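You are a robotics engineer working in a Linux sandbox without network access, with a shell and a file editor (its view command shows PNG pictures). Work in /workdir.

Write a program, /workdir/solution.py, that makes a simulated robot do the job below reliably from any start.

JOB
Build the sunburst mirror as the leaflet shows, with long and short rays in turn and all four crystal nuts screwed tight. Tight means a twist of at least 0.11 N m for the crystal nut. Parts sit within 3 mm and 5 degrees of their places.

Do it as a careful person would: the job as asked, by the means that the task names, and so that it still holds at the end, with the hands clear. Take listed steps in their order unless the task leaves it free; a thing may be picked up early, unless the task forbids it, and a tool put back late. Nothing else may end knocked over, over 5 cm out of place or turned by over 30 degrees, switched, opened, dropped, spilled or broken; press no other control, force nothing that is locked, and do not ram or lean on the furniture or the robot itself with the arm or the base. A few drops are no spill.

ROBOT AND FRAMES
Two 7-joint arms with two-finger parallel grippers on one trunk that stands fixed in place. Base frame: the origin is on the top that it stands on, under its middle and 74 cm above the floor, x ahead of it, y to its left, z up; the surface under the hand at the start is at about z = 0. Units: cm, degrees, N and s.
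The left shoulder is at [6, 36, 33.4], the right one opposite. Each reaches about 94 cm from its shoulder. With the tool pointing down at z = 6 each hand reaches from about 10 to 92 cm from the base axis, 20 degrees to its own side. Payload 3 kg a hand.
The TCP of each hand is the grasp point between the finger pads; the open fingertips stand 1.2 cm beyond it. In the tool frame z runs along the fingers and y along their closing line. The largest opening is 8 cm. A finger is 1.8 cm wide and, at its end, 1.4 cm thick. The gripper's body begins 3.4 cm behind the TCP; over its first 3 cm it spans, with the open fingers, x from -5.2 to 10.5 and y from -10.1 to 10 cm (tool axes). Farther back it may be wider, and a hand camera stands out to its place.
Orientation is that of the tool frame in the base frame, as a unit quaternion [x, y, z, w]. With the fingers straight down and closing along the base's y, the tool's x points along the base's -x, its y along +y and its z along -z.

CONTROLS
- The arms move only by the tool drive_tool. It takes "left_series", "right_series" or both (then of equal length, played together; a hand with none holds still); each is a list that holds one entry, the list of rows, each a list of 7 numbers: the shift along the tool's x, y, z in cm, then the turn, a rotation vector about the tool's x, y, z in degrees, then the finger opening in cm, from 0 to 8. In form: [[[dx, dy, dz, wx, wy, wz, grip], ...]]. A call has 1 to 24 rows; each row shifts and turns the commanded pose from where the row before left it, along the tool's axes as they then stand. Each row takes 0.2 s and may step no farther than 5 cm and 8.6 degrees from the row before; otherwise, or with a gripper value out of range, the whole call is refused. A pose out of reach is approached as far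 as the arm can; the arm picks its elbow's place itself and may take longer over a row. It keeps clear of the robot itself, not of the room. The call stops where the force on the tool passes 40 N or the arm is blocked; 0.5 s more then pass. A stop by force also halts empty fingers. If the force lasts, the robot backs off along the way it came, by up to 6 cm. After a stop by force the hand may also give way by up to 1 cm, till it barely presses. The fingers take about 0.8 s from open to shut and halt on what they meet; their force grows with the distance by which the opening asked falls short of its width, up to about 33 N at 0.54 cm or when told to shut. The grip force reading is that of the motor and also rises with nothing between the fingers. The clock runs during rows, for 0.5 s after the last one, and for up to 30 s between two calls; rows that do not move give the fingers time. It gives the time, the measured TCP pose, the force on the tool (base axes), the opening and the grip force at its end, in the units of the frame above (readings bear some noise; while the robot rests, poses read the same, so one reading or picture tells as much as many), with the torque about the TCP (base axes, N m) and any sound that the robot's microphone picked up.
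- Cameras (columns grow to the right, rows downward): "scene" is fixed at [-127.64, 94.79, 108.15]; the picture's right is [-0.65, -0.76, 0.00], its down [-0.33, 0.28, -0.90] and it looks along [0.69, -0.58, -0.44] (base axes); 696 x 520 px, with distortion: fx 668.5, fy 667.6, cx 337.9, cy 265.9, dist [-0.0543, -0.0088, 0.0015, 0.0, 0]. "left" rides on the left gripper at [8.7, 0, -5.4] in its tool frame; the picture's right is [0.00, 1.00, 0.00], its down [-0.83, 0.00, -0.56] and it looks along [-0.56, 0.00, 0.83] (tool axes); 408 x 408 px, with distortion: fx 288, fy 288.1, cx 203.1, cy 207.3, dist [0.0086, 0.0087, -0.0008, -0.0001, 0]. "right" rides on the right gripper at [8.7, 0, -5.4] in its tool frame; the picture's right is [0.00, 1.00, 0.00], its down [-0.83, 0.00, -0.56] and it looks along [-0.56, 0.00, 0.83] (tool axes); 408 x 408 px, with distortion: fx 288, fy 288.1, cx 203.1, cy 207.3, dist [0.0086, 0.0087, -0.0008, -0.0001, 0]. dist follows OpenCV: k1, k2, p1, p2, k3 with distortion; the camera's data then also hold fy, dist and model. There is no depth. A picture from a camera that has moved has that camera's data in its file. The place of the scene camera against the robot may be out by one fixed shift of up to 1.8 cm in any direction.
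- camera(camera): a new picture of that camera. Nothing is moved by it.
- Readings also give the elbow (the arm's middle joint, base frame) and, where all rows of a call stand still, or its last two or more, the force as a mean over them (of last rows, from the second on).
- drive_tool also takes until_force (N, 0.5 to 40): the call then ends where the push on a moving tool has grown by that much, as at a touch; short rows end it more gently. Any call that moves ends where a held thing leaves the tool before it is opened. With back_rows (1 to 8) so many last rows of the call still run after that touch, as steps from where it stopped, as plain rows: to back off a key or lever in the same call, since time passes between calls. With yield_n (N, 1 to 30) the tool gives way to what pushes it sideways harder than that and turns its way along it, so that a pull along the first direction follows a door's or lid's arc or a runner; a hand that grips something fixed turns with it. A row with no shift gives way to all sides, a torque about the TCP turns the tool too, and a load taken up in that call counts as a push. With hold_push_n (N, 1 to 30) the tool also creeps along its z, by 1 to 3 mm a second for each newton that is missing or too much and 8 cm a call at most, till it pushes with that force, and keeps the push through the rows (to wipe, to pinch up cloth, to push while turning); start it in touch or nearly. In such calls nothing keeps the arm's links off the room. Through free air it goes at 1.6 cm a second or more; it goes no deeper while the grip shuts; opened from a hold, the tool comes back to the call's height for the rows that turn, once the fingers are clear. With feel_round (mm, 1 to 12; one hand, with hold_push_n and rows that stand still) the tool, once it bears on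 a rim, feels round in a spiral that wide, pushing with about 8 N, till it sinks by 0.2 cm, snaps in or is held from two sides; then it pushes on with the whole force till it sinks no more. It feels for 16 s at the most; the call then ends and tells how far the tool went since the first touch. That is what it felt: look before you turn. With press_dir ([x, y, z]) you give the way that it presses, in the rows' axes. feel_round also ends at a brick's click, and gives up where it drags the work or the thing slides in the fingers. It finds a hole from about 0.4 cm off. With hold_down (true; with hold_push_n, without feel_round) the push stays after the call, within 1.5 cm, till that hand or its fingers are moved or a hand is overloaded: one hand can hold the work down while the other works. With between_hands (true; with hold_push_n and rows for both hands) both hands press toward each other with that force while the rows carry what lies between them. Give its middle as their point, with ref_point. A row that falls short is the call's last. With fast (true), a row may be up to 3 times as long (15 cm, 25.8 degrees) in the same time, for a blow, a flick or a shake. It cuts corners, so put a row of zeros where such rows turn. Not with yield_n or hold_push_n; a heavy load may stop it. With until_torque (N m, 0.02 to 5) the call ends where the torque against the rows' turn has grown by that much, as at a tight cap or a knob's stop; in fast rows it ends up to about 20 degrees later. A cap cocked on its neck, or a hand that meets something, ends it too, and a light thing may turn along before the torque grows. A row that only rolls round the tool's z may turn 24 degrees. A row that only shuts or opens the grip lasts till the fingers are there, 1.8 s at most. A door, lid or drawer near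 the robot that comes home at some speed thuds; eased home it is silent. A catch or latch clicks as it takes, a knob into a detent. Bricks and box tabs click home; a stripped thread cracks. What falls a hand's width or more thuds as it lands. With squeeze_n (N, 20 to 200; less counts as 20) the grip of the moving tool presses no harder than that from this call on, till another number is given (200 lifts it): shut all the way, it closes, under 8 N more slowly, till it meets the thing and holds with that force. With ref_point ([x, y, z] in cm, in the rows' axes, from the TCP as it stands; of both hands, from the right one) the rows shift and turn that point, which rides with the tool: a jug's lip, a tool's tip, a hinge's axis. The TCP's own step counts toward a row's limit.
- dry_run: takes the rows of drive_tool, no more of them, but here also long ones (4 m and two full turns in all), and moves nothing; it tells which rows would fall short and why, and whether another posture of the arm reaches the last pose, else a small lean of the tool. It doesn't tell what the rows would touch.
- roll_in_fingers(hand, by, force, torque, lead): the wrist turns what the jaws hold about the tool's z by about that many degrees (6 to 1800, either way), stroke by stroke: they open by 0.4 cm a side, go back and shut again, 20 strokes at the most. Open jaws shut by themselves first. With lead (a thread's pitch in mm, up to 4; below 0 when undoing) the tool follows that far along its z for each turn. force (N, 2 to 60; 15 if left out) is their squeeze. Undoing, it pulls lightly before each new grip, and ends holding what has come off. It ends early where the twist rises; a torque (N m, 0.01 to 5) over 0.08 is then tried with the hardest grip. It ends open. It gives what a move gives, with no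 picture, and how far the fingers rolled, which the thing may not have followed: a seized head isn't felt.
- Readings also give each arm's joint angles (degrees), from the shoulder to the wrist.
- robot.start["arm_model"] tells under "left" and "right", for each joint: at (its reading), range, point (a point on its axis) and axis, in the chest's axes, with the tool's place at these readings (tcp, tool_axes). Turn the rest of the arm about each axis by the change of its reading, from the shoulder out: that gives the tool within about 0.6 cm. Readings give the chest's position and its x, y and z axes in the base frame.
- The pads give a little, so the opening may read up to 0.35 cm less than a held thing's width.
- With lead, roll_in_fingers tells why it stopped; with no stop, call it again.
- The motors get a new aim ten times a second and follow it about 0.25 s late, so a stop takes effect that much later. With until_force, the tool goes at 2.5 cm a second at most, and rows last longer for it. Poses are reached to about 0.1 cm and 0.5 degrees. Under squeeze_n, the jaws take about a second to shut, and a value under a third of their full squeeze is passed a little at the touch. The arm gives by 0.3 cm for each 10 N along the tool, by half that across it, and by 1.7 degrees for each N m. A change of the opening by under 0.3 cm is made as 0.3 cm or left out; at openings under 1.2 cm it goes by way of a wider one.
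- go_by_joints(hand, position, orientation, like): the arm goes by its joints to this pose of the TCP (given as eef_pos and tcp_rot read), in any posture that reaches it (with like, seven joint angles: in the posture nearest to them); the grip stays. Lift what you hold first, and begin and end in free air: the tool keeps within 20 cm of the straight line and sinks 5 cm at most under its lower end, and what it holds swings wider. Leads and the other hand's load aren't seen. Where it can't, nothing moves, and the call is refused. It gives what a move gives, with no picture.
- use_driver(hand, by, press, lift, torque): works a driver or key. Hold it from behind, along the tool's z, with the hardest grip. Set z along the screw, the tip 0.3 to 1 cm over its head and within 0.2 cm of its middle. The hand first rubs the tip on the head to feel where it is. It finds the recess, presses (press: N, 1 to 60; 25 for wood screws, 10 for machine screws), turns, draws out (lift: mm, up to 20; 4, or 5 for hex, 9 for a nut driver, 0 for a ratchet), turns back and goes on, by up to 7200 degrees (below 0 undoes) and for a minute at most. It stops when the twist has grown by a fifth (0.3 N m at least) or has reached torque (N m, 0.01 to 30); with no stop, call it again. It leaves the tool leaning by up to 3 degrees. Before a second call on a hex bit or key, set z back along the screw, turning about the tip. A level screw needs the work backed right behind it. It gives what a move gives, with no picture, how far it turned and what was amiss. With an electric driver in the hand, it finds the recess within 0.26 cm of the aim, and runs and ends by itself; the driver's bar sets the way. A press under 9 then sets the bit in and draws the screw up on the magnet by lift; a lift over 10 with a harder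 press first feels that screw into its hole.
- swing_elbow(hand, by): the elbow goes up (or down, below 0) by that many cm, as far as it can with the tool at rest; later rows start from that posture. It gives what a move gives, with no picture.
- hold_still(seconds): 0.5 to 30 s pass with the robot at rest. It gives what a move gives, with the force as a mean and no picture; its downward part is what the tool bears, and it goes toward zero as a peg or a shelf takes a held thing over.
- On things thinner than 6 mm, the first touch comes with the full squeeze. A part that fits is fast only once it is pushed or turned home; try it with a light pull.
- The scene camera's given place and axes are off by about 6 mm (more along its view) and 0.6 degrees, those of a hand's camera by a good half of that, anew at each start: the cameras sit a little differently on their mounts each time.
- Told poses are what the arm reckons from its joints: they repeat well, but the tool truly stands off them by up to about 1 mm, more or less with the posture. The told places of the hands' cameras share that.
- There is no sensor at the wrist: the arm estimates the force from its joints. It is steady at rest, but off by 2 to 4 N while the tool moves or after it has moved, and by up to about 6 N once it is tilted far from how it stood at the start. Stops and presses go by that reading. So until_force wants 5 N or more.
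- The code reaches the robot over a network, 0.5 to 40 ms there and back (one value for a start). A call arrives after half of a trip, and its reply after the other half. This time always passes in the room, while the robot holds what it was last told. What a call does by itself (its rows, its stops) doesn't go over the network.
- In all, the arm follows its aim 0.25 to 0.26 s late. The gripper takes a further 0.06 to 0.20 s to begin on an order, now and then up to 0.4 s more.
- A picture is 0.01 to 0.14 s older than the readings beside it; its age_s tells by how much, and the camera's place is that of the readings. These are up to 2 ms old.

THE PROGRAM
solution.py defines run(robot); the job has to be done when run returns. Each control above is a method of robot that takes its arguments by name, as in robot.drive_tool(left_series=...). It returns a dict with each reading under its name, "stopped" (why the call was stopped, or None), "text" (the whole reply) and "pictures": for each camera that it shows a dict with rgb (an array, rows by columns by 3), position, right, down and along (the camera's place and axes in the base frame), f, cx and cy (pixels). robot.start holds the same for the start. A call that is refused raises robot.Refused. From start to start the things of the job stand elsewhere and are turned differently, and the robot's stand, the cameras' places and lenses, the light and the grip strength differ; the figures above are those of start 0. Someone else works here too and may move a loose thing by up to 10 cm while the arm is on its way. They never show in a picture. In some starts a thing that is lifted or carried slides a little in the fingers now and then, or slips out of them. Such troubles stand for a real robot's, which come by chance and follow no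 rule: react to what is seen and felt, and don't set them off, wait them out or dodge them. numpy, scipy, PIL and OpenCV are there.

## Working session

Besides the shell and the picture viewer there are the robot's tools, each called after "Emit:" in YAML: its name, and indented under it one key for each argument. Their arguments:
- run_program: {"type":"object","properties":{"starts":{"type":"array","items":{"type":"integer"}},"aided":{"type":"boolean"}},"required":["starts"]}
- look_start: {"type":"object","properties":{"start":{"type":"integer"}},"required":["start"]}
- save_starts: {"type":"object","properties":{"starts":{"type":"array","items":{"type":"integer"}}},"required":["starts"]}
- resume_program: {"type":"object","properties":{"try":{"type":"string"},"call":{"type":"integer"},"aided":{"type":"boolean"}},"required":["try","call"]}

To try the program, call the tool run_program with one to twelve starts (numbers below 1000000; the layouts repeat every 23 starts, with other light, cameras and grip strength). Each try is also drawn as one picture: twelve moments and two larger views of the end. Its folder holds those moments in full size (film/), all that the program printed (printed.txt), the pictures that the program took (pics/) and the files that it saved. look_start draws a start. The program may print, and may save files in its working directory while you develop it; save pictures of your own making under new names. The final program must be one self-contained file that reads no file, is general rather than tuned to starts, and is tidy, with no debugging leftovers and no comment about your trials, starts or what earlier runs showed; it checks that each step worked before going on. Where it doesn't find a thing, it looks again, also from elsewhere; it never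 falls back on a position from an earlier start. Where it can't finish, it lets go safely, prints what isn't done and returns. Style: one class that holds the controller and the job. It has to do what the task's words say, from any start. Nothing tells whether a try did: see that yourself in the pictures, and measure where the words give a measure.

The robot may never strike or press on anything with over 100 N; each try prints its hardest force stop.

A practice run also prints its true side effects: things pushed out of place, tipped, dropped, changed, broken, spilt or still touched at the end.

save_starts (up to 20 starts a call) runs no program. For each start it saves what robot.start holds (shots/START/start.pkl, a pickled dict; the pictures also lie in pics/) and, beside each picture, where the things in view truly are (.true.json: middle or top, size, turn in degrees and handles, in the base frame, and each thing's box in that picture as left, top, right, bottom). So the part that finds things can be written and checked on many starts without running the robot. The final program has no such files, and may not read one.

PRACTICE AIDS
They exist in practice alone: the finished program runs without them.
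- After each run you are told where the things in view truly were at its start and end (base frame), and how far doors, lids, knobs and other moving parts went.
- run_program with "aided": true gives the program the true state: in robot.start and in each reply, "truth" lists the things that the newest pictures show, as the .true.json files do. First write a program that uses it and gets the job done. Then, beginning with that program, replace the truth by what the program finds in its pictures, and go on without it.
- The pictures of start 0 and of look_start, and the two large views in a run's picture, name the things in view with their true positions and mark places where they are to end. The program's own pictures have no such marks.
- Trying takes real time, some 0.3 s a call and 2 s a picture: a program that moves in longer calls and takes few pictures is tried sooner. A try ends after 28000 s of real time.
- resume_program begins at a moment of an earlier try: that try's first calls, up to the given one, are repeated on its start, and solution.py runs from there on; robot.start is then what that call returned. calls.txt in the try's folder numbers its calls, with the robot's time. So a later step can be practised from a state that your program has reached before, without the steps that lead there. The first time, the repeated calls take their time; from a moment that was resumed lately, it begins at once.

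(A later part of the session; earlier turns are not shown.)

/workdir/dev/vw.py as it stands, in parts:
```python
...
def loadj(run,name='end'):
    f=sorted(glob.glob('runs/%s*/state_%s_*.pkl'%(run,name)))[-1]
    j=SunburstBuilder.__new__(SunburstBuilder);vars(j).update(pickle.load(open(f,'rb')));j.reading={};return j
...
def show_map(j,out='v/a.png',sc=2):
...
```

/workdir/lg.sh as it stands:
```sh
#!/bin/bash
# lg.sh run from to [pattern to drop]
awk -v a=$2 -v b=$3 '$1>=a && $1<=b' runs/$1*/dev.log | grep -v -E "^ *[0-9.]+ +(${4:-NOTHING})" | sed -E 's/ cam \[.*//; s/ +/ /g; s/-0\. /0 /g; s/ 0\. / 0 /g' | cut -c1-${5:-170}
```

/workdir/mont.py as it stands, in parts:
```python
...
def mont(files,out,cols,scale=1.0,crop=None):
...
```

```bash
cd /workdir && cat src/c_vision.py
```

```text
# -------------------------------------------------------------------- vision

def make_view(picture, hand, opening):
    """A picture with its camera's data, its colour features and a mask of what the fingers leave clear."""
    left, _, right = np.linalg.svd(np.array([picture["right"], picture["down"], picture["along"]], float).T)
    told = pose(*picture["position"])
    told[:3, :3] = left @ right
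    rgb = np.asarray(picture["rgb"], np.float32)
    red, green, blue = np.log(cv2.GaussianBlur(rgb, (0, 0), 1.0) + 4).transpose(2, 0, 1)
    sharp = cv2.GaussianBlur(rgb, (0, 0), 0.7)
    grey = sharp.mean(2, keepdims=True)
    view = SimpleNamespace(told=told, camera=told, hand=hand, opening=opening, size=rgb.shape[:2],
                           focal=np.array([picture["f"], picture.get("fy", picture["f"])]),
                           centre=np.array([picture["cx"], picture["cy"]]),
                           distortion=picture.get("dist", (0, 0, 0, 0, 0)),
                           image=grey + 2 * (sharp - grey),
                           tones=np.dstack([blue - red, green - (red + blue) / 2, green]))
    set_mount(view, np.eye(4))
    return view


def set_mount(view, error):
    view.camera = view.told @ error
    view.clear = ~covered(view, [carry(view.hand, corners) for corners in finger_solids(view.opening)], 4)


def finger_solids(opening):
    half = opening / 2
    tip = box((-1.0, 1.0), (half - 0.1, half + 1.45), (-1.25, 1.0))
    shank = np.vstack([box((-1.0, 1.0), (half + 0.6, half + 1.7), [0.6]),
                       box((-1.3, 1.3), (half + 0.6, half + 3.3), [3.6])])
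    return [corners * [1, side, 1] for corners in (tip, shank) for side in (1, -1)]


def project(view, points):
    seen = (np.asarray(points) - view.camera[:3, 3]) @ view.camera[:3, :3]
    depth = np.maximum(seen[..., 2], 1e-3)
    x, y = np.clip(seen[..., 0] / depth, -3, 3), np.clip(seen[..., 1] / depth, -3, 3)
    k1, k2, p1, p2, k3 = view.distortion
    square = np.minimum(x * x + y * y, 1.5)
    gain = 1 + square * (k1 + square * (k2 + square * k3))
    return np.stack([x * gain + 2 * p1 * x * y + p2 * (square + 2 * x * x),
                     y * gain + p1 * (square + 2 * y * y) + 2 * p2 * x * y], -1) * view.focal + view.centre


def sample(image, pixels, outside=0.0):
    """Interpolated values of an image at an array of pixel positions."""
    flat = np.float32(pixels).reshape(-1, 2)
    padded = np.vstack([flat, np.zeros((1000 - len(flat) % 1000, 2), np.float32)]).reshape(-1, 1000, 2)
    values = cv2.remap(np.float32(image), padded, None, cv2.INTER_LINEAR, borderValue=(outside,) * 4)
    return values.reshape(-1, *image.shape[2:])[:len(flat)].reshape(np.shape(pixels)[:-1] + image.shape[2:])


def covered(view, bodies, margin=0):
    """Mask of the pixels on which convex bodies lie."""
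    mask = np.zeros(view.size, np.uint8)
    for corners in bodies:
        cv2.fillConvexPoly(mask, cv2.convexHull(np.int32(project(view, corners).round())), 1)
    return cv2.dilate(mask, cv2.getStructuringElement(cv2.MORPH_ELLIPSE, (2 * margin + 1,) * 2)) > 0


def placed_solids(parts):
    return [carry(part.pose, corners) for part in parts for corners in solids(part.kind)]


def table_tone(views):
    """The commonest colour in pictures that look down on the table."""
    tones = np.vstack([view.tones[::3, ::3][view.clear[::3, ::3]] for view in views])
    tones = tones[tones[:, 0] > np.percentile(tones[:, 0], 95) - 0.1]
    return np.median(tones, 0)


def ramp(values, zero, one):
    return np.clip((values - zero) / (one - zero), 0, 1)


def classify(view, tone):
    """Give a view maps, from 0 to 1, of the colours that matter, as they differ from the table's."""
    blueness, greenness, light = (view.tones - np.float32(tone)).transpose(2, 0, 1)
    blue = ramp(blueness, 0.1, 0.22)
    solid = np.maximum.reduce([ramp(blueness, -0.075, -0.135), blue, ramp(abs(greenness), 0.05, 0.1)])
    if (solid < 0.2).mean() > 0.05:
        light = light - np.median(light[solid < 0.2])
    pink = ramp(greenness, -0.17, -0.27)
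    warm = ramp(blueness, -0.3, -0.45) * (1 - pink)
    grey = solid * (1 - warm) * (1 - pink) * (1 - blue)
    view.maps = dict(table=1 - solid, solid=solid, blue=blue, pink=pink, warm=warm, grey=grey,
                     dark=grey * ramp(light, -0.1, -0.35))


def colour_at(view, colour, points, hidden=None):
    """Values of a colour map at points in space; NaN where they can't be seen."""
    visible = view.clear if hidden is None else view.clear & ~hidden
    return sample(np.where(visible, view.maps[colour], np.nan), project(view, points), np.nan)


def share(values, axis=-1):
    """Mean of the values that were seen; 0 where fewer than half were."""
    seen = np.isfinite(values)
    return np.where(seen.mean(axis) >= 0.5, np.nansum(values, axis) / np.maximum(seen.sum(axis), 1), 0)


def ground_grid(view, z, cell, reach=36.0):
    """Points of a level grid around the spot that the camera looks at."""
    eye, along = view.camera[:3, 3], view.camera[:3, 2]
    middle = eye + along * (z - eye[2]) / along[2]
    steps = np.arange(-1, 1, cell / min(reach, 1.1 * eye[2] + 4)) * min(reach, 1.1 * eye[2] + 4)
    return np.stack(np.broadcast_arrays(middle[0] + steps[:, None], middle[1] + steps[None], z), -1)


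def ring_share(values, inner, outer, cell):
    """For each cell of a grid, the mean over a ring around it, where half of the ring was seen."""
    steps = np.arange(-int(outer / cell) - 1, int(outer / cell) + 2) * cell
    radius = np.hypot(steps[:, None], steps[None])
    kernel = np.float32((radius >= inner) & (radius <= outer))
    kernel /= kernel.sum()
    seen = cv2.filter2D(np.float32(np.isfinite(values)), -1, kernel, borderType=cv2.BORDER_CONSTANT)
    total = cv2.filter2D(np.nan_to_num(values), -1, kernel, borderType=cv2.BORDER_CONSTANT)
    return np.where(seen > 0.5, total / np.maximum(seen, 0.5), 0)


def peaks(score, least, apart):
    """Indices of the local maxima of a grid, best first."""
    score, found = score.copy(), []
    while score.max() > least and len(found) < 30:
        row, column = np.unravel_index(score.argmax(), score.shape)
        found.append((row, column))
        score[max(0, row - apart):row + apart + 1, max(0, column - apart):column + apart + 1] = -np.inf
    return found


# Round parts are told by the colours of rings around their middle: (colour,
# inner radius, outer radius, least share). Each list begins with the height.
RING_PATTERNS = {
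    "disc": (0.5, ("dark", 7.8, 9.8, 0.45), ("table", 10.8, 12.0, 0.35), ("solid", 0, 9.8, 0.75),
             ("warm", 2.5, 6.2, 0.25)),
    "mirror": (0.7, ("warm", 4.0, 5.1, 0.7), ("table", 5.9, 6.8, 0.55), ("solid", 0, 3.3, 0.55)),
    "bezel": (0.8, ("warm", 5.0, 6.9, 0.3), ("solid", 5.0, 6.9, 0.8), ("table", 0, 3.7, 0.7),
              ("table", 7.9, 8.8, 0.5)),
    "nut": (2.1, ("solid", 0, 0.85, 0.7), ("grey", 0, 0.85, 0.3), ("table", 1.45, 2.0, 0.55)),
}


def find_round(view, kind, hidden=None):
    """Rough poses of round parts of one kind."""
    z, *pattern = RING_PATTERNS[kind]
    cell = 0.125 if kind == "nut" else 0.2
    grid = ground_grid(view, z, cell)
    score, good = 0, True
    for colour, inner, outer, least in pattern:
        part = ring_share(colour_at(view, colour, grid, hidden), inner, outer, cell)
        score, good = score + part, good & (part > least)
    return [pose(*grid[index][:2]) for index in peaks(score * good, 0.1, int(pattern[0][2] * 2 / cell))]


def find_rays(view, kind):
    """Rough poses of rays: a gem of the right colour, with a bar of the right length leading from it."""
    cell, gem = 0.125, GEM_AT[kind]
    grid = ground_grid(view, 0.7, cell)
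    colour = colour_at(view, GEM_COLOUR[kind], grid)
    score = ring_share(colour, 0, 0.75, cell) - ring_share(colour, 1.2, 1.7, cell)
    along = np.linspace(RAY_START + 0.3, gem - 1.2, 24)
    bar = box(along, (-0.15, 0.15), [0.7]) - [gem, 0, 0]
    flanks = np.vstack([box(along, (-1.5, 1.5), [0.6]), box([RAY_START - 1.0], np.linspace(-0.5, 0.5, 12), [0.6])])
    yaws = np.arange(0, 360, 1.5)
    turns = Rotation.from_euler("z", yaws[:, None], degrees=True).as_matrix().transpose(0, 2, 1)
    found = []
    for index in peaks(score, 0.35, 10):
        middle = grid[index] * [1, 1, 0]
        inside = colour_at(view, "warm" if kind == "long ray" else "grey", middle + bar @ turns)
        filled = share(colour_at(view, "solid", middle + bar @ turns))
        beside = share(colour_at(view, "solid", middle + (flanks - [gem, 0, 0]) @ turns))
        fit = ndimage.uniform_filter1d(filled + 0.5 * share(inside) - 0.5 * beside, 5, mode="wrap")
        best = fit.argmax()
        if filled[best] > 0.6 and share(inside)[best] > 0.35 and beside[best] < 0.45:
            found.append(pose(*middle[:2], 0, yaws[best]) @ pose(x=-gem))
    return found


def edge_profiles(view, edges, place, steps, hidden):
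    """Strength of the picture's edges across a model's edges: (usable, pixels, normals, strengths)."""
    points = carry(place, edges[:, :3])
    pixels = project(view, points)
    tangents = project(view, points + 0.01 * edges[:, 3:] @ place[:3, :3].T) - pixels
    normals = tangents[:, ::-1] * [1, -1] / np.maximum(np.linalg.norm(tangents, axis=1, keepdims=True), 1e-9)
    visible = view.clear if hidden is None else view.clear & ~hidden
    usable = (sample(visible, pixels) > 0.99) & (abs(pixels - np.array(view.size)[::-1] / 2).max(1) < view.size[0] / 2 - 6)
    line = pixels[:, None] + normals[:, None] * steps[:, None]
    change = sample(view.image, line + 0.7 * normals[:, None]) - sample(view.image, line - 0.7 * normals[:, None])
    return usable, pixels, normals, np.linalg.norm(change, axis=-1)


def eye_in(view, place):
    return np.linalg.solve(place, view.camera[:, 3])[:3]


def best_match(view, kind, places, hidden=None):
    """Of several poses of a part, the one whose edges show best."""
    scores = []
    for place in places:
        usable, _, _, strength = edge_profiles(view, edges_of(kind, eye_in(view, place)), place,
                                               np.array([-1.0, 0.0, 1.0]), hidden)
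        scores.append(np.minimum(strength.max(1), 30)[usable].sum() / (usable.sum() + 5))
    return places[int(np.argmax(scores))]


def match_edges(view, edges, place, reach, hidden):
    """Pair a model's edge points with edges in a picture: (count in view, points, pixels, normals)."""
    steps = np.arange(-reach - 0.5, reach + 0.75, 0.5)
    usable, pixels, normals, strength = edge_profiles(view, edges, place, steps, hidden)
    before, here, after = strength[:, :-2], strength[:, 1:-1], strength[:, 2:]
    merit = np.where((here >= before) & (here > after) & (here > 5),
                     np.sqrt(here) * (1 - 0.5 * (steps[1:-1] / (reach + 0.5)) ** 2), 0)
    index = np.arange(len(edges)), merit.argmax(1)
    shift = steps[index[1] + 1] + 0.25 * (before - after)[index] / np.minimum((before - 2 * here + after)[index], -1e-6)
    found = usable & (merit[index] > 0)
    return usable.sum(), edges[found, :3], (pixels + normals * shift[:, None])[found], normals[found]


def fit_edges(views, kind, start, spread, reaches=(6, 4, 2.5, 2), hiding=(), riders=(), mount=None):
    """Fit a part's edges to pictures.

    spread says how far the pose may be off along and about the part's own axes. hiding lists bodies that
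    may stand in front of it. riders are things that sit on the part, as (kind, seats, hiding). If the camera's
    mount error is given, that is fitted as well. The result holds the pose, the mount error, the count of
    edge points in view and the share of them that were found.
    """
    spread = np.r_[spread, [0.5] * 3 + [0.7] * 3] if mount is not None else np.array(spread, float)
    change = np.zeros(6) if mount is None else np.r_[np.zeros(6), offset(np.eye(4), mount)]
    layers = [(view, name, seats, covered(view, bodies, 2)) for view in views
              for name, seats, bodies in [(kind, [np.eye(4)], hiding), *riders] if seats]

    def settle(values):
        if mount is not None:
            for view in views:
                view.camera = view.told @ nudge(values[6:])
        return start @ nudge(values)

    def misses(values):
        place = settle(values)
        return np.concatenate([((project(view, carry(place, points)) - targets) * normals).sum(1)
                               for view, _, points, targets, normals in matches])

    for reach in reaches:
        place, matches = settle(change), []
        for view, name, seats, hidden in layers:
            edges = np.vstack([moved(edges_of(name, eye_in(view, place @ seat)), seat) for seat in seats])
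            matches.append((view, *match_edges(view, edges, place, reach, hidden)))
        for _ in range(4):
            miss = misses(change)
            slopes = np.stack([(misses(change + step) - miss) * 1e3 for step in np.eye(len(change)) * 1e-3], 1)
            scale = max(0.5, reach / 4)
            weight = 1 / (1 + (miss / scale) ** 2) / (3 * scale) ** 2
            change -= np.linalg.solve(slopes.T @ (slopes * weight[:, None]) + np.diag(spread ** -2.0),
                                      slopes.T @ (miss * weight) + change * spread ** -2.0)
    count = sum(match[1] for match in matches)
    return SimpleNamespace(pose=settle(change), count=count, quality=(abs(misses(change)) < 1.2).sum() / max(count, 10),
                           mount=None if mount is None else nudge(change[6:]))


ON_TABLE = (1.0, 1.0, 0.01, 0.01, 0.01, 8.0)
TURN_PERIOD = {"disc": 30, "bezel": 90, "nut": 45}


def orient_bezel(view, place):
    """The turn of the bezel at which its holes show, with plain metal instead of crystals on both sides."""
    roughness = np.minimum(np.hypot(*np.gradient(view.image, axis=(0, 1))).sum(2), 25)
    roughness[~view.clear] = np.nan
    rim, plain = ring(BEZEL_HOLE, BEZEL_FLOOR, 12), box((-0.35, 0, 0.35), (-0.85, -0.65, 0.65, 0.85), [BEZEL_FLOOR])
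    turns, scores = [place @ pose(yaw=angle) for angle in np.arange(0, 90, 1.5)], []
    for turned in turns:
        holes = np.array([carry(turned @ stud_at(angle), np.vstack([rim, plain])) for angle in STUD_ANGLES])
        values = sample(roughness, project(view, holes), np.nan)
        scores.append(np.sum(share(values[:, :len(rim)]) - 1.5 * share(values[:, len(rim):])))
    return turns[np.argmax(scores)]


def fit_rough(view, kind, place, hiding=()):
    """Sharpen the rough pose of a part that lies on the table."""
    if kind in TURN_PERIOD:
        reach = 0.35 * view.focal[0] / np.linalg.norm(eye_in(view, place))
        place = fit_edges([view], kind, place, (1, 1, 0.01, 0.01, 0.01, 0.01), (reach + 1, 3), hiding).pose
        if kind == "bezel":
            place = orient_bezel(view, place)
        else:
            turns = [place @ pose(yaw=angle) for angle in np.linspace(0, TURN_PERIOD[kind], 15, endpoint=False)]
            place = best_match(view, kind, turns, covered(view, hiding, 2))
    elif kind in GEM_AT:
        place = fit_edges([view], kind, place, (0.05, 1, 0.01, 0.01, 0.01, 8), (6, 3), hiding).pose
        shifts = [place @ pose(x=shift) for shift in np.arange(-0.72, 0.73, 0.08)]
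        place = best_match(view, kind, shifts, covered(view, hiding, 2))
    return fit_edges([view], kind, place, ON_TABLE, (3, 2, 2), hiding)


def calibrate(views, place, mount):
    """Fit the camera's mount error and the disc's pose to pictures of the bare disc, taking in one at a time."""
    for count in range(1, len(views) + 1):
        fit = fit_edges(views[:count], "disc", levelled(place), ON_TABLE, (10, 7, 5, 3, 2, 2), mount=mount)
        place, mount = fit.pose, fit.mount
    return fit


def presence(view, part, others=()):
    """How well a part's shape stands out from the table: 1 at best; None where the view can't tell."""
    bodies = placed_solids([part])
    pixels = project(view, np.vstack(bodies))
    scale = view.focal[0] / np.linalg.norm(eye_in(view, part.pose))
    inside = covered(view, bodies)
    around = covered(view, bodies, round(0.8 * scale) + 1) & ~covered(view, bodies, round(0.2 * scale) + 1)
    if part.kind == "bezel":
        hole = covered(view, [carry(part.pose, ring(BEZEL_INNER - 0.2, 0.3))])
        inside &= ~hole
        around |= hole & covered(view, [carry(part.pose, ring(WALL_INNER - 0.2, WALL_TOP))])
    visible = view.clear & ~covered(view, placed_solids(others), 2)
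    framed = ((pixels > 2) & (pixels < np.array(view.size)[::-1] - 2)).all(1).mean()
    if framed < 0.75 or (inside & visible).sum() < 0.7 * inside.sum() or (around & visible).sum() < 20:
        return None
    return view.maps["solid"][inside & visible].mean() - view.maps["solid"][around & visible].mean()


def find_parts(views, kind, others=()):
    """Parts of one kind that lie on the table and agree with all the views, best first."""
    sightings = []
    hiding = placed_solids(others)
    for view in views:
        rough = find_rays(view, kind) if kind in GEM_AT else find_round(view, kind, covered(view, hiding, 1))
        for place in rough:
            if (presence(view, SimpleNamespace(kind=kind, pose=place), others) or 0) > 0.4:
                fit = fit_rough(view, kind, place, hiding)
                part = SimpleNamespace(kind=kind, pose=levelled(fit.pose), quality=fit.quality)
                part.score = presence(view, part, others) or 0
                sightings.append(part)
    found = []
    for part in sorted(sightings, key=lambda part: -part.quality - part.score):
        if part.quality > 0.5 and all(distance(part.pose, other.pose) > 1.4 for other in found):
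            scores = [score for score in (presence(view, part, others) for view in views) if score is not None]
            part.score = np.mean(scores) if scores else 0
            if part.score > 0.45:
                found.append(part)
    return sorted(found, key=lambda part: -part.quality - part.score)


def orient_disc(views, place, fitted):
    """Of the twelve turns that fit the disc's slots, the one that also fits its studs and the rays in it."""
    scores = []
    for turn in range(0, 360, 30):
        turned = place @ pose(yaw=turn)
        feet = carry(turned, ring(STUD_CIRCLE, WEDGE_TOP + 0.2, 4, phase=STUD_ANGLES[0]))
        score = 3 * np.mean([np.median(sample(view.tones[..., 0], project(view, feet))) for view in views])
        for ray in (part for part in fitted if part.kind in GEM_AT):
            gem = carry(turned @ ray.seat, ring(0.45, 0.8, 8, x=GEM_AT[ray.kind]))
            score += max(share(colour_at(view, GEM_COLOUR[ray.kind], gem)) for view in views)
        scores.append(score)
    return place @ pose(yaw=30 * np.argmax(scores))
```

```bash
cd /workdir && cat dev/wrap.py dev/m5.py dev/vw.py dev/off.py ed.py build.py; ls runs/014_start1
```

```text
# ================= development wrapper =================
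import pickle, time, traceback, os
np.set_printoptions(precision=2, suppress=True, linewidth=200)
LOG = open('dev.log', 'w'); VIEWS = []; JOB = [None]; DEPTH = [0]
def say(*a):
    j = JOB[0]
    print('%6.1f' % j.reading['time'], '  ' * DEPTH[0] + ' '.join(str(x) for x in a), file=LOG, flush=True)
def P(T): return '(%.2f,%.2f,%.2f y%.1f t%.1f)' % (*T[:3, 3], yaw_of(T), tilt_of(T))
def S(x):
    if isinstance(x, np.ndarray) and x.shape == (4, 4): return P(x)
    if isinstance(x, SimpleNamespace): return '%s%s' % (x.kind, P(x.pose)) if hasattr(x, 'kind') else 'v%s' % getattr(x, 'number', '?')
    if isinstance(x, np.ndarray) and x.size > 20: return 'arr'
    if isinstance(x, (list, tuple)): return '[' + ' '.join(map(S, x[:8])) + ']'
    return str(x)
def trace(name):
    f = getattr(SunburstBuilder, name)
    def g(self, *a, **k):
        say(name, *map(S, a)); DEPTH[0] += 1; t = time.process_time()
        try: r = f(self, *a, **k)
        finally: DEPTH[0] -= 1
        t = time.process_time() - t
        if r is not None and r is not True or t > 9: say('<' + name, S(r), 'cpu%.0f' % t)
        return r
    setattr(SunburstBuilder, name, g)
for n in TRACED:
    if hasattr(SunburstBuilder, n): trace(n)
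_call = SunburstBuilder.call
def call(self, control, **k):
    _call(self, control, **k); r = self.reading; s = self.side; JOB[0].calls += 1
    note = r['stopped'] or ''
    if control not in ('drive_tool', 'go_by_joints', 'hold_still', 'swing_elbow') or 'out of reach' in r['text'] or k.get('feel_round'):
        note += ' | ' + ' '.join(l for l in r['text'].split('\n') if not l.startswith(('left_', 'right_', 'chest', 'head', 'time', 'right joints', 'left joints')))
    say('.%d %s' % (JOB[0].calls, control[:5]), len(k[s + '_series'][0]) if control == 'drive_tool' else '', P(self.hand), 'w%.2f' % self.width, 'F', r[s + '_force'], 'T', r[s + '_wrist_torque'][2], 'q', np.round(r[s + '_joint angles']).astype(int)[[1, 2, 3, 6]], note)
SunburstBuilder.call = call
_look = SunburstBuilder.look
def look(self):
    v = _look(self); v.number = len(VIEWS); JOB[0].calls += 1
    VIEWS.append(dict(pic=PIC[0]['pictures'][self.side], hand=v.hand, opening=v.opening, mount=self.mount, tone=self.tone, fits=[], truth=PIC[0].get('truth'), time=self.reading['time'],
                      held=self.held and SimpleNamespace(**vars(self.held)), disc=self.disc and self.disc.pose, fitted=[SimpleNamespace(**vars(p)) for p in self.fitted], loose=[SimpleNamespace(**vars(p)) for p in self.loose]))
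    say('look v%d' % v.number, )
    return v
SunburstBuilder.look = look
_fit = fit_edges
def fit_edges(views, kind, start, *a, **k):
    f = _fit(views, kind, start, *a, **k); who = sys._getframe(1).f_code.co_name
    if who not in ('fit_rough', 'calibrate') or sys._getframe(2).f_code.co_name in ('<genexpr>', 'calibrate_close') and (who == 'calibrate' or a[0] is ON_TABLE):
        say('fit', kind, 'q%.2f n%d' % (f.quality, f.count), 'd', offset(start, f.pose), P(f.pose), '' if f.mount is None else offset(np.eye(4), f.mount))
        for v in views: VIEWS[v.number]['fits'].append((kind, f.pose, f.quality, who))
    return f
import sys
PIC = [None]
def checkpoint(job, name):
    state = {k: v for k, v in vars(job).items() if k not in ('robot', 'reading')}
    pickle.dump(state, open('state_%s_%d.pkl' % (name, job.calls), 'wb')); say('CHECKPOINT', name, job.calls)
def run(robot):
    class Proxy:
        def __getattr__(s, n): return getattr(robot, n)
        def camera(s, **k): PIC[0] = robot.camera(**k); return PIC[0]
    job = SunburstBuilder.__new__(SunburstBuilder)
    if RESUME:
        vars(job).update(pickle.loads(RESUME)); job.robot = Proxy(); job.reading = robot.start
    else:
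        job.__init__(Proxy()); job.calls = 0
    JOB[0] = job
    try: main(job)
    except Exception:
        say(traceback.format_exc()); print(traceback.format_exc().strip().split('\n')[-1][:120])
    finally:
        print('t', job.reading['time'], 'fitted', len(job.fitted), 'cpu %.0f' % time.process_time())
        pickle.dump(VIEWS, open('views.pkl', 'wb'))
        if job.ground is not None: checkpoint(job, 'end')
def main(j):
    j.choose_arm();j.survey();j.calibrate_close();checkpoint(j,'survey');j.place_disc();j.calibrate_close();checkpoint(j,'placed')
    for kind,count in KIT.items():
        for _ in range(count): j.add(kind)
        checkpoint(j,kind.split()[0])
exec(open('dev/off.py').read())
def loadv(run):
    import glob
    d=glob.glob('runs/'+run+'*')[0] if not os.path.isdir('runs/'+run) else 'runs/'+run
    return pickle.load(open(d+'/views.pkl','rb'))
import os
def mk(d):
    v=make_view(d['pic'],d['hand'],d['opening']);set_mount(v,d['mount']);classify(v,d['tone'] if d['tone'] is not None else table_tone([v]));v.rgb=np.asarray(d['pic']['rgb']);v.d=d
    return v
if __name__=='__main__':
    V=loadv(sys.argv[1]);ims=[];raw='raw' in sys.argv;sc=2
    idx=[int(a) for a in sys.argv[2:] if a.lstrip('-').isdigit()]
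    for i in idx:
        v=mk(V[i]);im=draw(v,[] if raw else [(k,P) for k,P,q,w in V[i]['fits']],sc,not raw)
        cv2.putText(im,'v%d'%i,(8,24),0,.8,(255,0,0),2);ims.append(im)
    n=len(ims);mont(ims,'v/a.png',2 if n<=4 else 3 if n<=9 else 4,1 if n<=2 else .75 if n<=4 else .6 if n<=9 else .45)
def loadj(run,name='end'):
    f=sorted(glob.glob('runs/%s*/state_%s_*.pkl'%(run,name)))[-1]
    j=SunburstBuilder.__new__(SunburstBuilder);vars(j).update(pickle.load(open(f,'rb')));j.reading={};return j
def sethand(j,T):
    j.reading=dict(j.reading);j.reading[j.side+'_eef_pos']=T[:3,3];j.reading[j.side+'_tcp_rot']=Rotation.from_matrix((T@HAND_TO_TOOL)[:3,:3]).as_quat()
    j.reading[j.side+'_joint angles']=solve_joints(j.arm,T);j.reading[j.side+'_width']=2.4
def P(T): return '(%.2f,%.2f,%.2f y%.1f t%.1f)' % (*T[:3, 3], yaw_of(T), tilt_of(T))
def show_map(j,out='v/a.png',sc=2):
    H=with_parts(j.ground,j.loose+j.assembly())
    im=cv2.applyColorMap(np.uint8(np.clip(np.sqrt(H)*45,0,255)),cv2.COLORMAP_TURBO)[...,::-1].copy();im[H==0]=255;im[H>=TALL]=60
    im[(H>0)&(j.ground==0)]=(200,0,200)
    if j.spot is not None:
        r,c=map_cells(j.spot[:3,3]);cv2.circle(im,(int(c),int(r)),int(WORK_ROOM/CELL),(0,160,0),1)
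    r,c=map_cells(j.arm.base[:3,3]);cv2.circle(im,(int(c),int(r)),4,(255,0,0),-1)
    im=im[60:420,max(0,c-300):c+300][::-1,::-1].copy()
    if out: mont([im],out,1,sc)
    return im
"""offline helpers"""
import sys,pickle,glob,time
sys.path.insert(0,'dev');sys.path.insert(0,'.')
from show import load
from mont import mont
for f in sorted(glob.glob('src/[a-y]_*.py')): exec(compile(open(f).read(),f,'exec'),globals())
np.set_printoptions(precision=2,suppress=True,linewidth=160)
def hand_of(reply,h):
    T=pose(*reply[h+'_eef_pos']);T[:3,:3]=Rotation.from_quat(reply[h+'_tcp_rot']).as_matrix();return T@HAND_TO_TOOL
def survey_views(s):
    L=load(s);d=pickle.load(open(f'shots/{s}/start.pkl','rb'));out=[]
    for t,c,r in L['log']:
        v0=make_view(d['pictures'][c],np.eye(4),8);M=np.linalg.solve(v0.told,hand_of(d,c))
        v=make_view(r['pictures'][c],np.eye(4),8);v.hand=v.told@M;set_mount(v,np.eye(4));v.tag=t;v.cam=c;v.rgb=r['pictures'][c]['rgb'];out.append(v)
    return L,out
NAMES={'long gold ray':'long ray','short silver ray':'short ray','gold-rimmed mirror':'mirror','copper bezel':'bezel','crystal nut':'nut','backing disc':'disc'}
def true_parts(T):
    out=[]
    for t in T:
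        if t['name'] in NAMES:
            k=NAMES[t['name']];P=pose(*t['centre'][:2],0,t['yaw'])
            if k in GEM_AT: P=P@pose(x=-(GEM_AT[k]+.78+RAY_START)/2)
            out.append(SimpleNamespace(kind=k,pose=P))
    return out
def draw(v,items,sc=2,mask=True):
    im=cv2.resize(v.rgb,None,fx=sc,fy=sc,interpolation=cv2.INTER_CUBIC)
    if mask:
        for c in cv2.findContours(np.uint8(~v.clear),cv2.RETR_LIST,cv2.CHAIN_APPROX_NONE)[0]: cv2.polylines(im,[c*sc],True,(255,255,0),1)
    for k,P in items:
        for u in project(v,carry(P,edges_of(k,eye_in(v,P))[:,:3])): cv2.circle(im,tuple(np.round((u+.5)*sc-.5).astype(int).tolist()),1 if sc>1 else 0,(0,255,0),-1)
    return im
"""tiny editing helper"""
import re
def rep(f,a,b,n=1):
    f='src/'+{'a':'a_geometry','b':'b_kit','c':'c_vision','d':'d_map','e':'e_arm','f':'f_job'}[f]+'.py';s=open(f).read()
    assert s.count(a)>=1 and (n==0 or s.count(a)==n),(s.count(a),a[:60]);open(f,'w').write(s.replace(a,b))
def fn(f,name,new):
    """replace a function or method by new text"""
    f='src/'+{'a':'a_geometry','b':'b_kit','c':'c_vision','d':'d_map','e':'e_arm','f':'f_job'}[f]+'.py';s=open(f).read()
    m=re.search(r'^( *)def %s\(.*?(?=^\1[^ \n]|^[^ \n]|\Z)'%name,s,re.S|re.M);assert m,name
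    old=m.group(0);tail=old[len(old.rstrip('\n')):]
    open(f,'w').write(s[:m.start()]+(new.strip('\n')+tail if new.strip() else '')+s[m.end():])
import sys,glob,base64,zlib
s=''.join(open(f).read() for f in sorted(glob.glob('src/[a-z]_*.py')))
if len(sys.argv)>1:
    s+='\n\nimport base64,zlib\nRESUME=%s\n'%('zlib.decompress(base64.b64decode(%r))'%base64.b64encode(zlib.compress(open(sys.argv[2],'rb').read())) if len(sys.argv)>2 else None)
    s+="TRACED='survey search find_disc calibrate_close hover_over pick park draw_out slide_disc choose_spot put_in line_up add travel check_seated screw_on turn_over inspect measure_held sink'.split()\n"
    s+=open('dev/wrap.py').read()+open('dev/%s.py'%sys.argv[1]).read()
open('solution.py','w').write(s);compile(s,'solution.py','exec')
calls.txt
dev.log
film
film.png
pics
printed.txt
solution.py
state_end_70.pkl
state_survey_51.pkl
views.pkl
```

```bash
cd /workdir && ./lg.sh 014_start1/ 0 999 "XX" 200 2>/dev/null | tail -50; awk '{print}' runs/014_start1/dev.log | sed -E 's/ +/ /g' | tail -45 | cut -c1-180
```

```text
 80.3 .57 drive 3 (27.82,-10.35,3.65 y92.1 t0.0) w1.32 F [0.0, 1.2, -2.0] T 0.09 q [ 16 23 161 -4] 
 80.3 park
 80.3 travel (21.73,7.22,3.52 y120.0 t0.0)
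 82.5 .58 drive 6 (21.72,7.18,3.50 y119.9 t0.1) w1.32 F [-0.7, 1.9, -3.1] T 0.16 q [ 30 37 140 -14] 
 82.5 look v18
 82.5 measure_held v18
 82.5 fit long ray q0.97 n38 d [ 0.03 -0.01 -0.02 -0.03 0.1 0.45] (23.23,4.58,2.17 y120.3 t0.2) 
 83.5 .60 drive 2 (21.78,7.18,2.34 y119.7 t0.4) w1.32 F [-2.0, -0.2, -2.7] T 0.04 q [ 32 35 139 -13] 
 85.2 .61 drive 6 (21.81,7.21,1.31 y119.3 t0.0) w1.32 F [-1.3, 2.0, -0.3] T 0.02 q [ 34 33 138 -11] 
 86.3 .62 drive 2 (21.80,7.21,1.31 y119.3 t0.0) w2.42 F [-1.1, 1.9, -1.0] T 0.02 q [ 34 33 138 -11] 
 87.8 .63 drive 4 (21.78,7.21,6.26 y119.3 t0.0) w2.42 F [-1.7, 0.6, -0.1] T -0.08 q [ 26 42 141 -18] 
 87.8 pick bezel(30.42,13.70,0.00 y67.3 t0.0)
 87.8 hover_over bezel(30.42,13.70,0.00 y67.3 t0.0) (34.64,8.17,8.00 y37.3 t0.0) 1.5
 87.8 travel (34.64,8.17,8.00 y37.3 t0.0) 1.5
 89.2 .64 swing (21.74,7.23,6.30 y119.2 t0.1) w2.42 F [-1.4, 2.6, -1.4] T 0.07 q [ 19 21 144 -34] | right hand out of reach, approached as far as the arm can: row 1
 92.6 .65 drive 14 (34.65,8.22,8.03 y37.6 t0.1) w1.52 F [-1.2, 1.0, -2.5] T 0.07 q [ 22 5 132 23] 
 92.6 look v19
 92.6 fit bezel q0.41 n209 d [-0.05 0.03 -0. 0. 0. 0.49] (30.78,13.83,-0.00 y87.3 t0.0) 
 92.6 fit bezel q0.94 n218 d [-0. 0. 0.01 0. -0. -0.12] (30.51,13.71,0.01 y67.2 t0.0) 
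 92.6 <hover_over True cpu0
 93.7 .67 drive 2 (34.78,8.13,4.19 y37.2 t0.2) w1.52 F [-1.5, -0.3, -0.8] T 0.03 q [ 28 4 130 24] 
 95.6 .68 drive 7 (34.76,8.24,2.02 y37.2 t0.4) w1.52 F [-0.8, -0.2, -0.7] T 0.22 q [ 31 2 130 23] 
 96.9 .69 drive 2 (34.76,8.23,2.03 y37.2 t0.4) w0.40 F [-0.8, -0.4, -0.7] T 0.22 q [ 31 2 130 23] 
 98.0 .70 drive 3 (34.71,8.15,4.22 y37.2 t0.2) w0.40 F [-1.7, -0.1, -1.8] T 0.11 q [ 28 3 130 23] 
 98.0 park
 98.0 travel (54.08,-68.44,4.22 y-84.0 t0.0)
 98.0 <travel False cpu0
 98.0 Traceback (most recent call last):
 File "solution.py", line 1556, in run
 try: main(job)
 ~~~~^^^^^
 File "solution.py", line 1564, in main
 j.choose_arm();j.survey();j.calibrate_close();checkpoint(j,'survey');j.place_disc();j.calibrate_close();checkpoint(j,'placed')
 ~~~~~~~~~~~~^^
 File "solution.py", line 1339, in place_disc
 self.park()
 ~~~~~~~~~^^
 File "solution.py", line 1510, in g
 try: r = f(self, *a, **k)
 ~^^^^^^^^^^^^^^^
 File "solution.py", line 1200, in park
 raise RuntimeError(f"the way is blocked for a {part.kind}")
RuntimeError: the way is blocked for a bezel

 98.0 CHECKPOINT end 70
```

```bash
cd /workdir && sed -E 's/ +/ /g' runs/014_start8/dev.log | tail -40 | cut -c1-180
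```

```text
 110.4 search (32.39,11.55,0.00 y16.5 t0.0)
 110.4 travel (31.91,10.68,20.00 y61.0 t25.0)
 112.1 .76 drive 5 (31.92,10.66,20.05 y60.9 t25.0) w1.50 F [2.3, -0.1, 2.2] T -0.28 q [ 22 17 108 4] 
 112.1 look v22
 112.1 fit disc q0.00 n0 d [ 0. -0. 0. 0. 0. -0.] (30.54,-28.91,0.00 y71.7 t0.0) 
 112.1 <hover_over False cpu0
 112.1 <pick False cpu0
 112.1 pick bezel(25.37,13.72,0.00 y16.5 t0.0)
 112.1 hover_over bezel(25.37,13.72,0.00 y16.5 t0.0) (18.60,15.35,8.00 y76.5 t0.0) 1.5
 112.1 travel (18.60,15.35,8.00 y76.5 t0.0) 1.5
 114.3 .78 drive 6 (18.61,15.35,7.87 y76.2 t0.4) w1.50 F [-0.3, 0.5, 0.8] T 0.09 q [ 24 17 131 11] 
 114.3 look v23
 114.3 fit bezel q0.99 n216 d [-0.01 -0.04 0.01 0. -0. -0. ] (25.38,13.69,0.01 y16.5 t0.0) 
 114.3 fit bezel q0.98 n216 d [-0. -0. 0.01 0. -0. 0.02] (25.38,13.69,0.01 y16.5 t0.0) 
 114.3 <hover_over True cpu0
 115.4 .80 drive 2 (18.61,15.29,4.18 y76.7 t0.4) w1.50 F [-0.3, -0.5, 0.1] T 0.0 q [ 29 14 130 13] 
 117.3 .81 drive 7 (18.64,15.29,2.00 y76.7 t0.4) w1.50 F [-1.4, -1.2, -0.2] T 0.02 q [ 32 14 128 13] 
 118.7 .82 drive 2 (18.64,15.29,2.00 y76.7 t0.4) w0.39 F [-1.2, -1.2, -0.1] T 0.04 q [ 32 14 128 13] 
 119.8 .83 drive 3 (18.63,15.31,4.19 y76.4 t0.1) w0.39 F [-0.4, -1.6, -0.1] T -0.24 q [ 29 15 130 13] 
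 119.8 park
 119.8 travel (47.35,-51.07,4.16 y30.0 t0.0)
 119.8 <travel False cpu0
 119.8 Traceback (most recent call last):
 File "solution.py", line 1556, in run
 try: main(job)
 ~~~~^^^^^
 File "solution.py", line 1564, in main
 j.choose_arm();j.survey();j.calibrate_close();checkpoint(j,'survey');j.place_disc();j.calibrate_close();checkpoint(j,'placed')
 ~~~~~~~~~~~~^^
 File "solution.py", line 1339, in place_disc
 self.park()
 ~~~~~~~~~^^
 File "solution.py", line 1510, in g
 try: r = f(self, *a, **k)
 ~^^^^^^^^^^^^^^^
 File "solution.py", line 1200, in park
 raise RuntimeError(f"the way is blocked for a {part.kind}")
RuntimeError: the way is blocked for a bezel

 119.8 CHECKPOINT end 83
```

```bash
cd /workdir && export OMP_NUM_THREADS=1 OPENBLAS_NUM_THREADS=1 && cat > /tmp/m.py <<'E'
import sys
__name__='x'
exec(open('dev/vw.py').read())
ims=[]
for s in sys.argv[1:]:
    j=loadj(s+'/' if False else s);im=show_map(j,None);cv2.putText(im,s,(5,20),0,.6,(0,0,0),2);ims.append(im)
mont(ims,'v/a.png',2,1.3)
E
sed -i "s#glob.glob('runs/%s\*/state_%s_\*.pkl'%(run,name))#glob.glob('runs/%s/state_%s_*.pkl'%(run,name))#" dev/vw.py; python /tmp/m.py 014_start1 014_start8 014_start17 014_start20 014_start15 014_start21
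```

```text
(no output)
```

View /workdir/v/a.png

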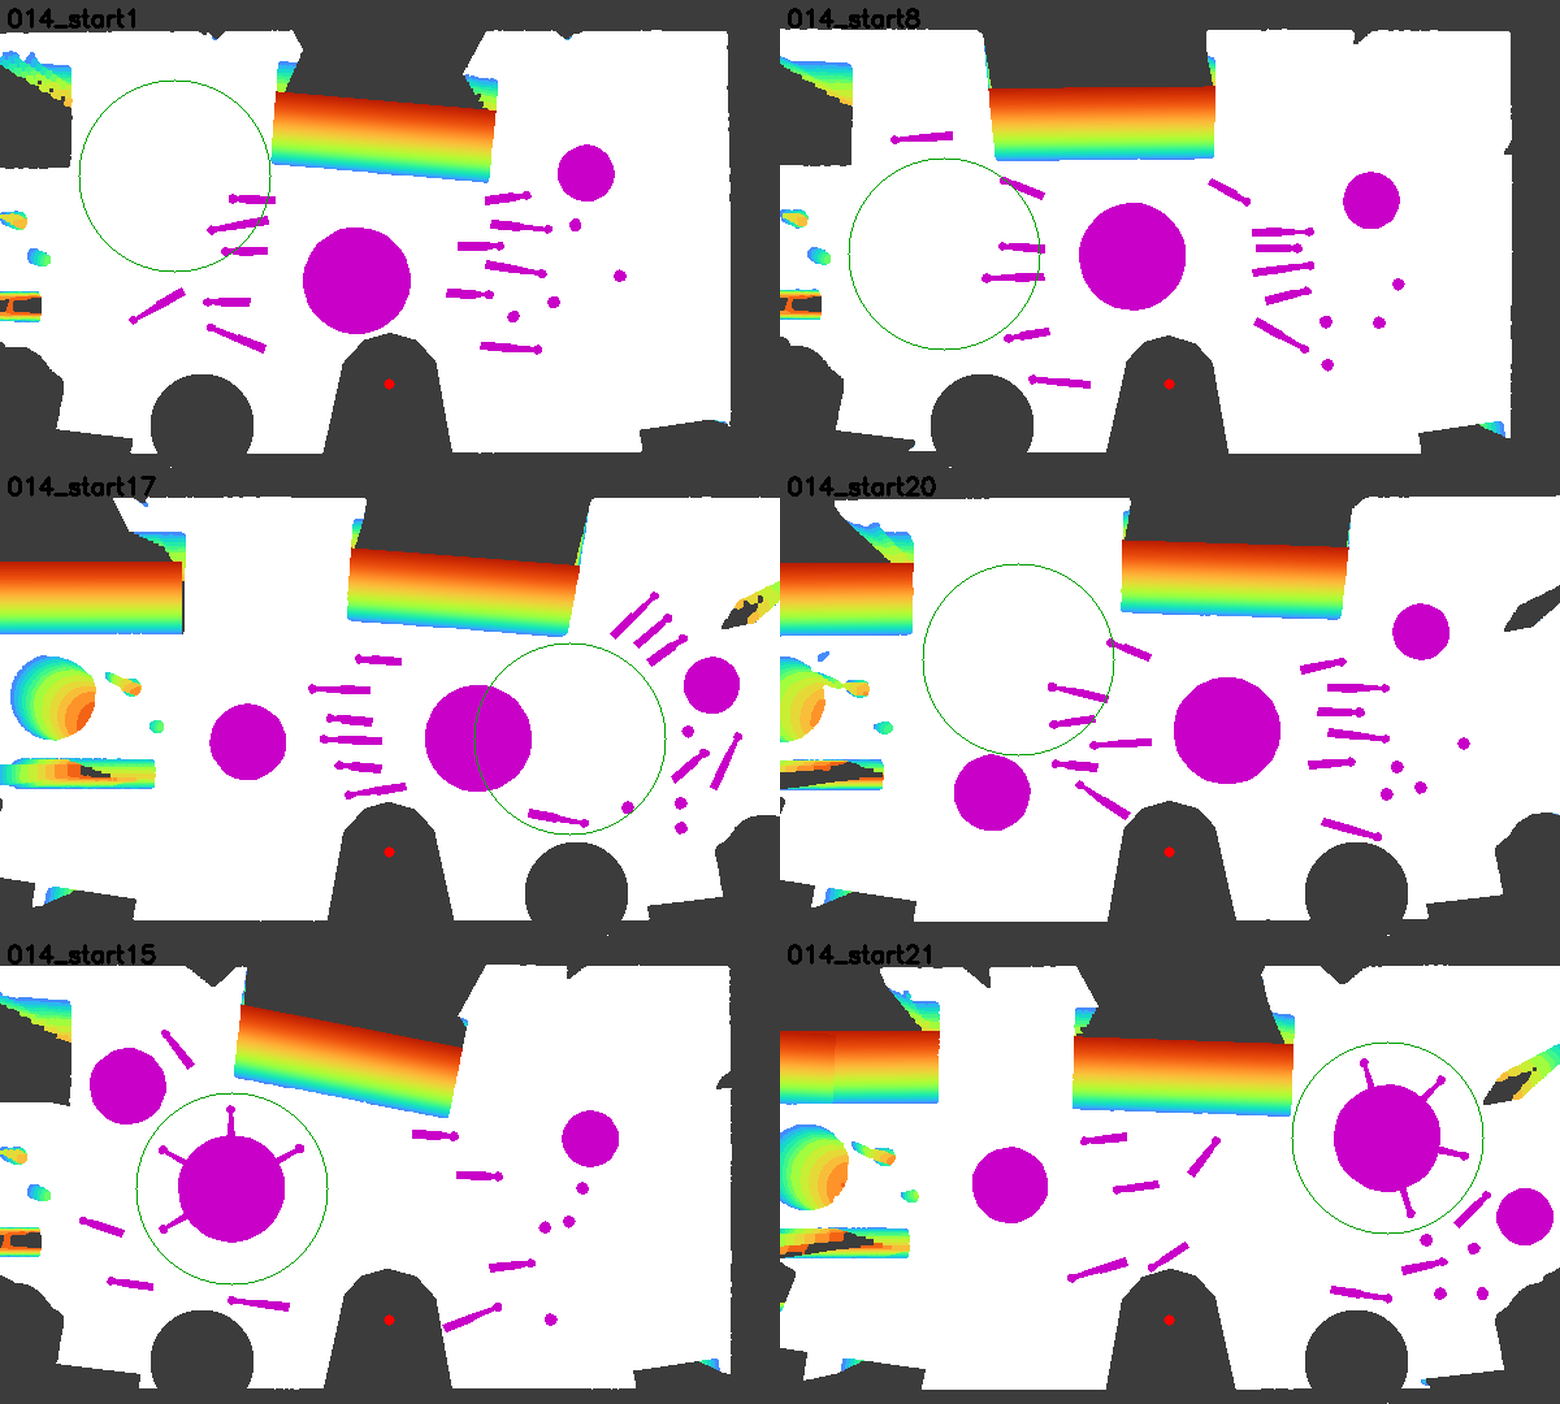

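```bash
cd /workdir && sed -E 's/ +/ /g' runs/014_start17/dev.log | grep -v -E "^ ?[0-9.]+ (fit|look|\.[0-9]+ drive|measure)" | cut -c1-150 | awk 'NR>30' | uniq -f1 -c | head -70
```

```text
      1  59.6 calibrate_close
      1  59.6 travel (35.47,13.07,18.00 y-37.9 t28.0) 8
      1  64.0 travel (29.54,19.96,9.00 y32.1 t12.0) 8
      1  67.4 travel (28.92,18.16,6.00 y-37.9 t12.0) 8
      1  70.5 travel (27.33,17.13,9.00 y-107.9 t12.0) 8
      1  73.5 travel (26.44,19.15,7.00 y172.1 t12.0) 8
      1  76.9 CHECKPOINT survey 54
      1  76.9 choose_spot arr
      1  76.9 <choose_spot (27.74,1.21,0.00 y-58.0 t0.0) cpu0
      1  76.9 pick short ray(20.37,1.38,0.00 y-97.6 t0.0)
      1  76.9 hover_over short ray(20.37,1.38,0.00 y-97.6 t0.0) (19.96,-1.65,7.35 y-97.6 t0.0) 2.4
      1  76.9 travel (19.96,-1.65,7.35 y-97.6 t0.0) 2.4
      1  81.0 <hover_over True cpu0
      1  86.3 park
      1  86.3 travel (22.55,-21.70,3.56 y-49.0 t0.0)
      1  94.2 pick nut(17.36,-15.48,0.00 y1.4 t0.0)
      1  94.2 hover_over nut(17.36,-15.48,0.00 y1.4 t0.0) (17.36,-15.48,8.90 y-66.1 t0.0) 3.4
      1  94.2 travel (17.36,-15.48,8.90 y-66.1 t0.0) 3.4
      1  95.7 search (17.36,-15.48,0.00 y1.4 t0.0)
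      1  95.7 travel (17.14,-14.50,20.00 y-77.6 t25.0)
      1  97.4 <hover_over False cpu0
      1  97.4 <pick False cpu0
      1  97.4 pick nut(27.04,-14.02,0.00 y1.9 t0.0)
      1  97.4 hover_over nut(27.04,-14.02,0.00 y1.9 t0.0) (27.04,-14.02,8.90 y-65.6 t0.0) 3.4
      1  97.4 travel (27.04,-14.02,8.90 y-65.6 t0.0) 3.4
      1  99.5 <hover_over True cpu0
      1  105.0 park
      1  105.0 travel (29.24,-21.51,5.11 y-68.0 t0.0)
      1  106.6 <measure_held False cpu0
      1  111.6 pick short ray(32.93,-4.32,0.00 y-91.3 t0.0)
      1  111.6 hover_over short ray(32.93,-4.32,0.00 y-91.3 t0.0) (32.86,-7.36,7.35 y-91.3 t0.0) 2.4
      1  111.6 travel (32.86,-7.36,7.35 y-91.3 t0.0) 2.4
      1  113.4 <hover_over True cpu0
      1  118.7 park
      1  118.7 travel (44.81,-17.42,3.58 y-54.0 t0.0)
      1  126.2 pick long ray(37.71,-0.99,0.00 y-89.2 t0.0)
      1  126.2 hover_over long ray(37.71,-0.99,0.00 y-89.2 t0.0) (37.75,-4.04,7.35 y-89.2 t0.0) 2.4
      1  126.2 travel (37.75,-4.04,7.35 y-89.2 t0.0) 2.4
      1  128.1 <hover_over True cpu0
      1  133.3 park
      1  133.3 travel (50.47,-10.06,3.61 y-46.0 t0.0)
      1  141.1 pick short ray(43.10,-2.11,0.00 y-97.0 t0.0)
      1  141.1 hover_over short ray(43.10,-2.11,0.00 y-97.0 t0.0) (42.72,-5.13,7.35 y-97.0 t0.0) 2.4
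      1  141.1 travel (42.72,-5.13,7.35 y-97.0 t0.0) 2.4
      1  143.8 <hover_over True cpu0
      1  149.1 park
      1  149.1 travel (48.44,-14.58,3.52 y-50.0 t0.0)
      1  156.5 pick long ray(26.56,0.90,0.00 y-82.9 t0.0)
      1  156.5 hover_over long ray(26.56,0.90,0.00 y-82.9 t0.0) (26.94,-2.12,7.35 y-82.9 t0.0) 2.4
      1  156.5 travel (26.94,-2.12,7.35 y-82.9 t0.0) 2.4
      1  158.8 <hover_over True cpu0
      1  164.1 park
      1  164.1 travel (21.98,-28.06,3.59 y-26.0 t0.0)
      1  173.5 pick nut(14.55,-9.90,0.00 y10.5 t0.0)
      1  173.5 hover_over nut(14.55,-9.90,0.00 y10.5 t0.0) (14.55,-9.90,8.90 y168.0 t0.0) 3.4
      1  173.5 travel (14.55,-9.90,8.90 y168.0 t0.0) 3.4
      1  178.7 <travel False cpu0
      1  178.7 <hover_over False cpu0
      1  178.7 <pick False cpu0
      1  178.7 pick nut(14.55,-9.90,0.00 y10.5 t0.0)
      1  178.7 hover_over nut(14.55,-9.90,0.00 y10.5 t0.0) (14.55,-9.90,8.90 y168.0 t0.0) 3.4
      1  178.7 travel (14.55,-9.90,8.90 y168.0 t0.0) 3.4
      1  183.4 <travel False cpu0
      1  183.4 <hover_over False cpu0
      1  183.4 <pick False cpu0
      1  183.4 pick nut(14.55,-9.90,0.00 y10.5 t0.0)
      1  183.4 hover_over nut(14.55,-9.90,0.00 y10.5 t0.0) (14.55,-9.90,8.90 y168.0 t0.0) 3.4
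      1  183.4 travel (14.55,-9.90,8.90 y168.0 t0.0) 3.4
      1  188.1 <travel False cpu0
      1  188.1 <hover_over False cpu0
```

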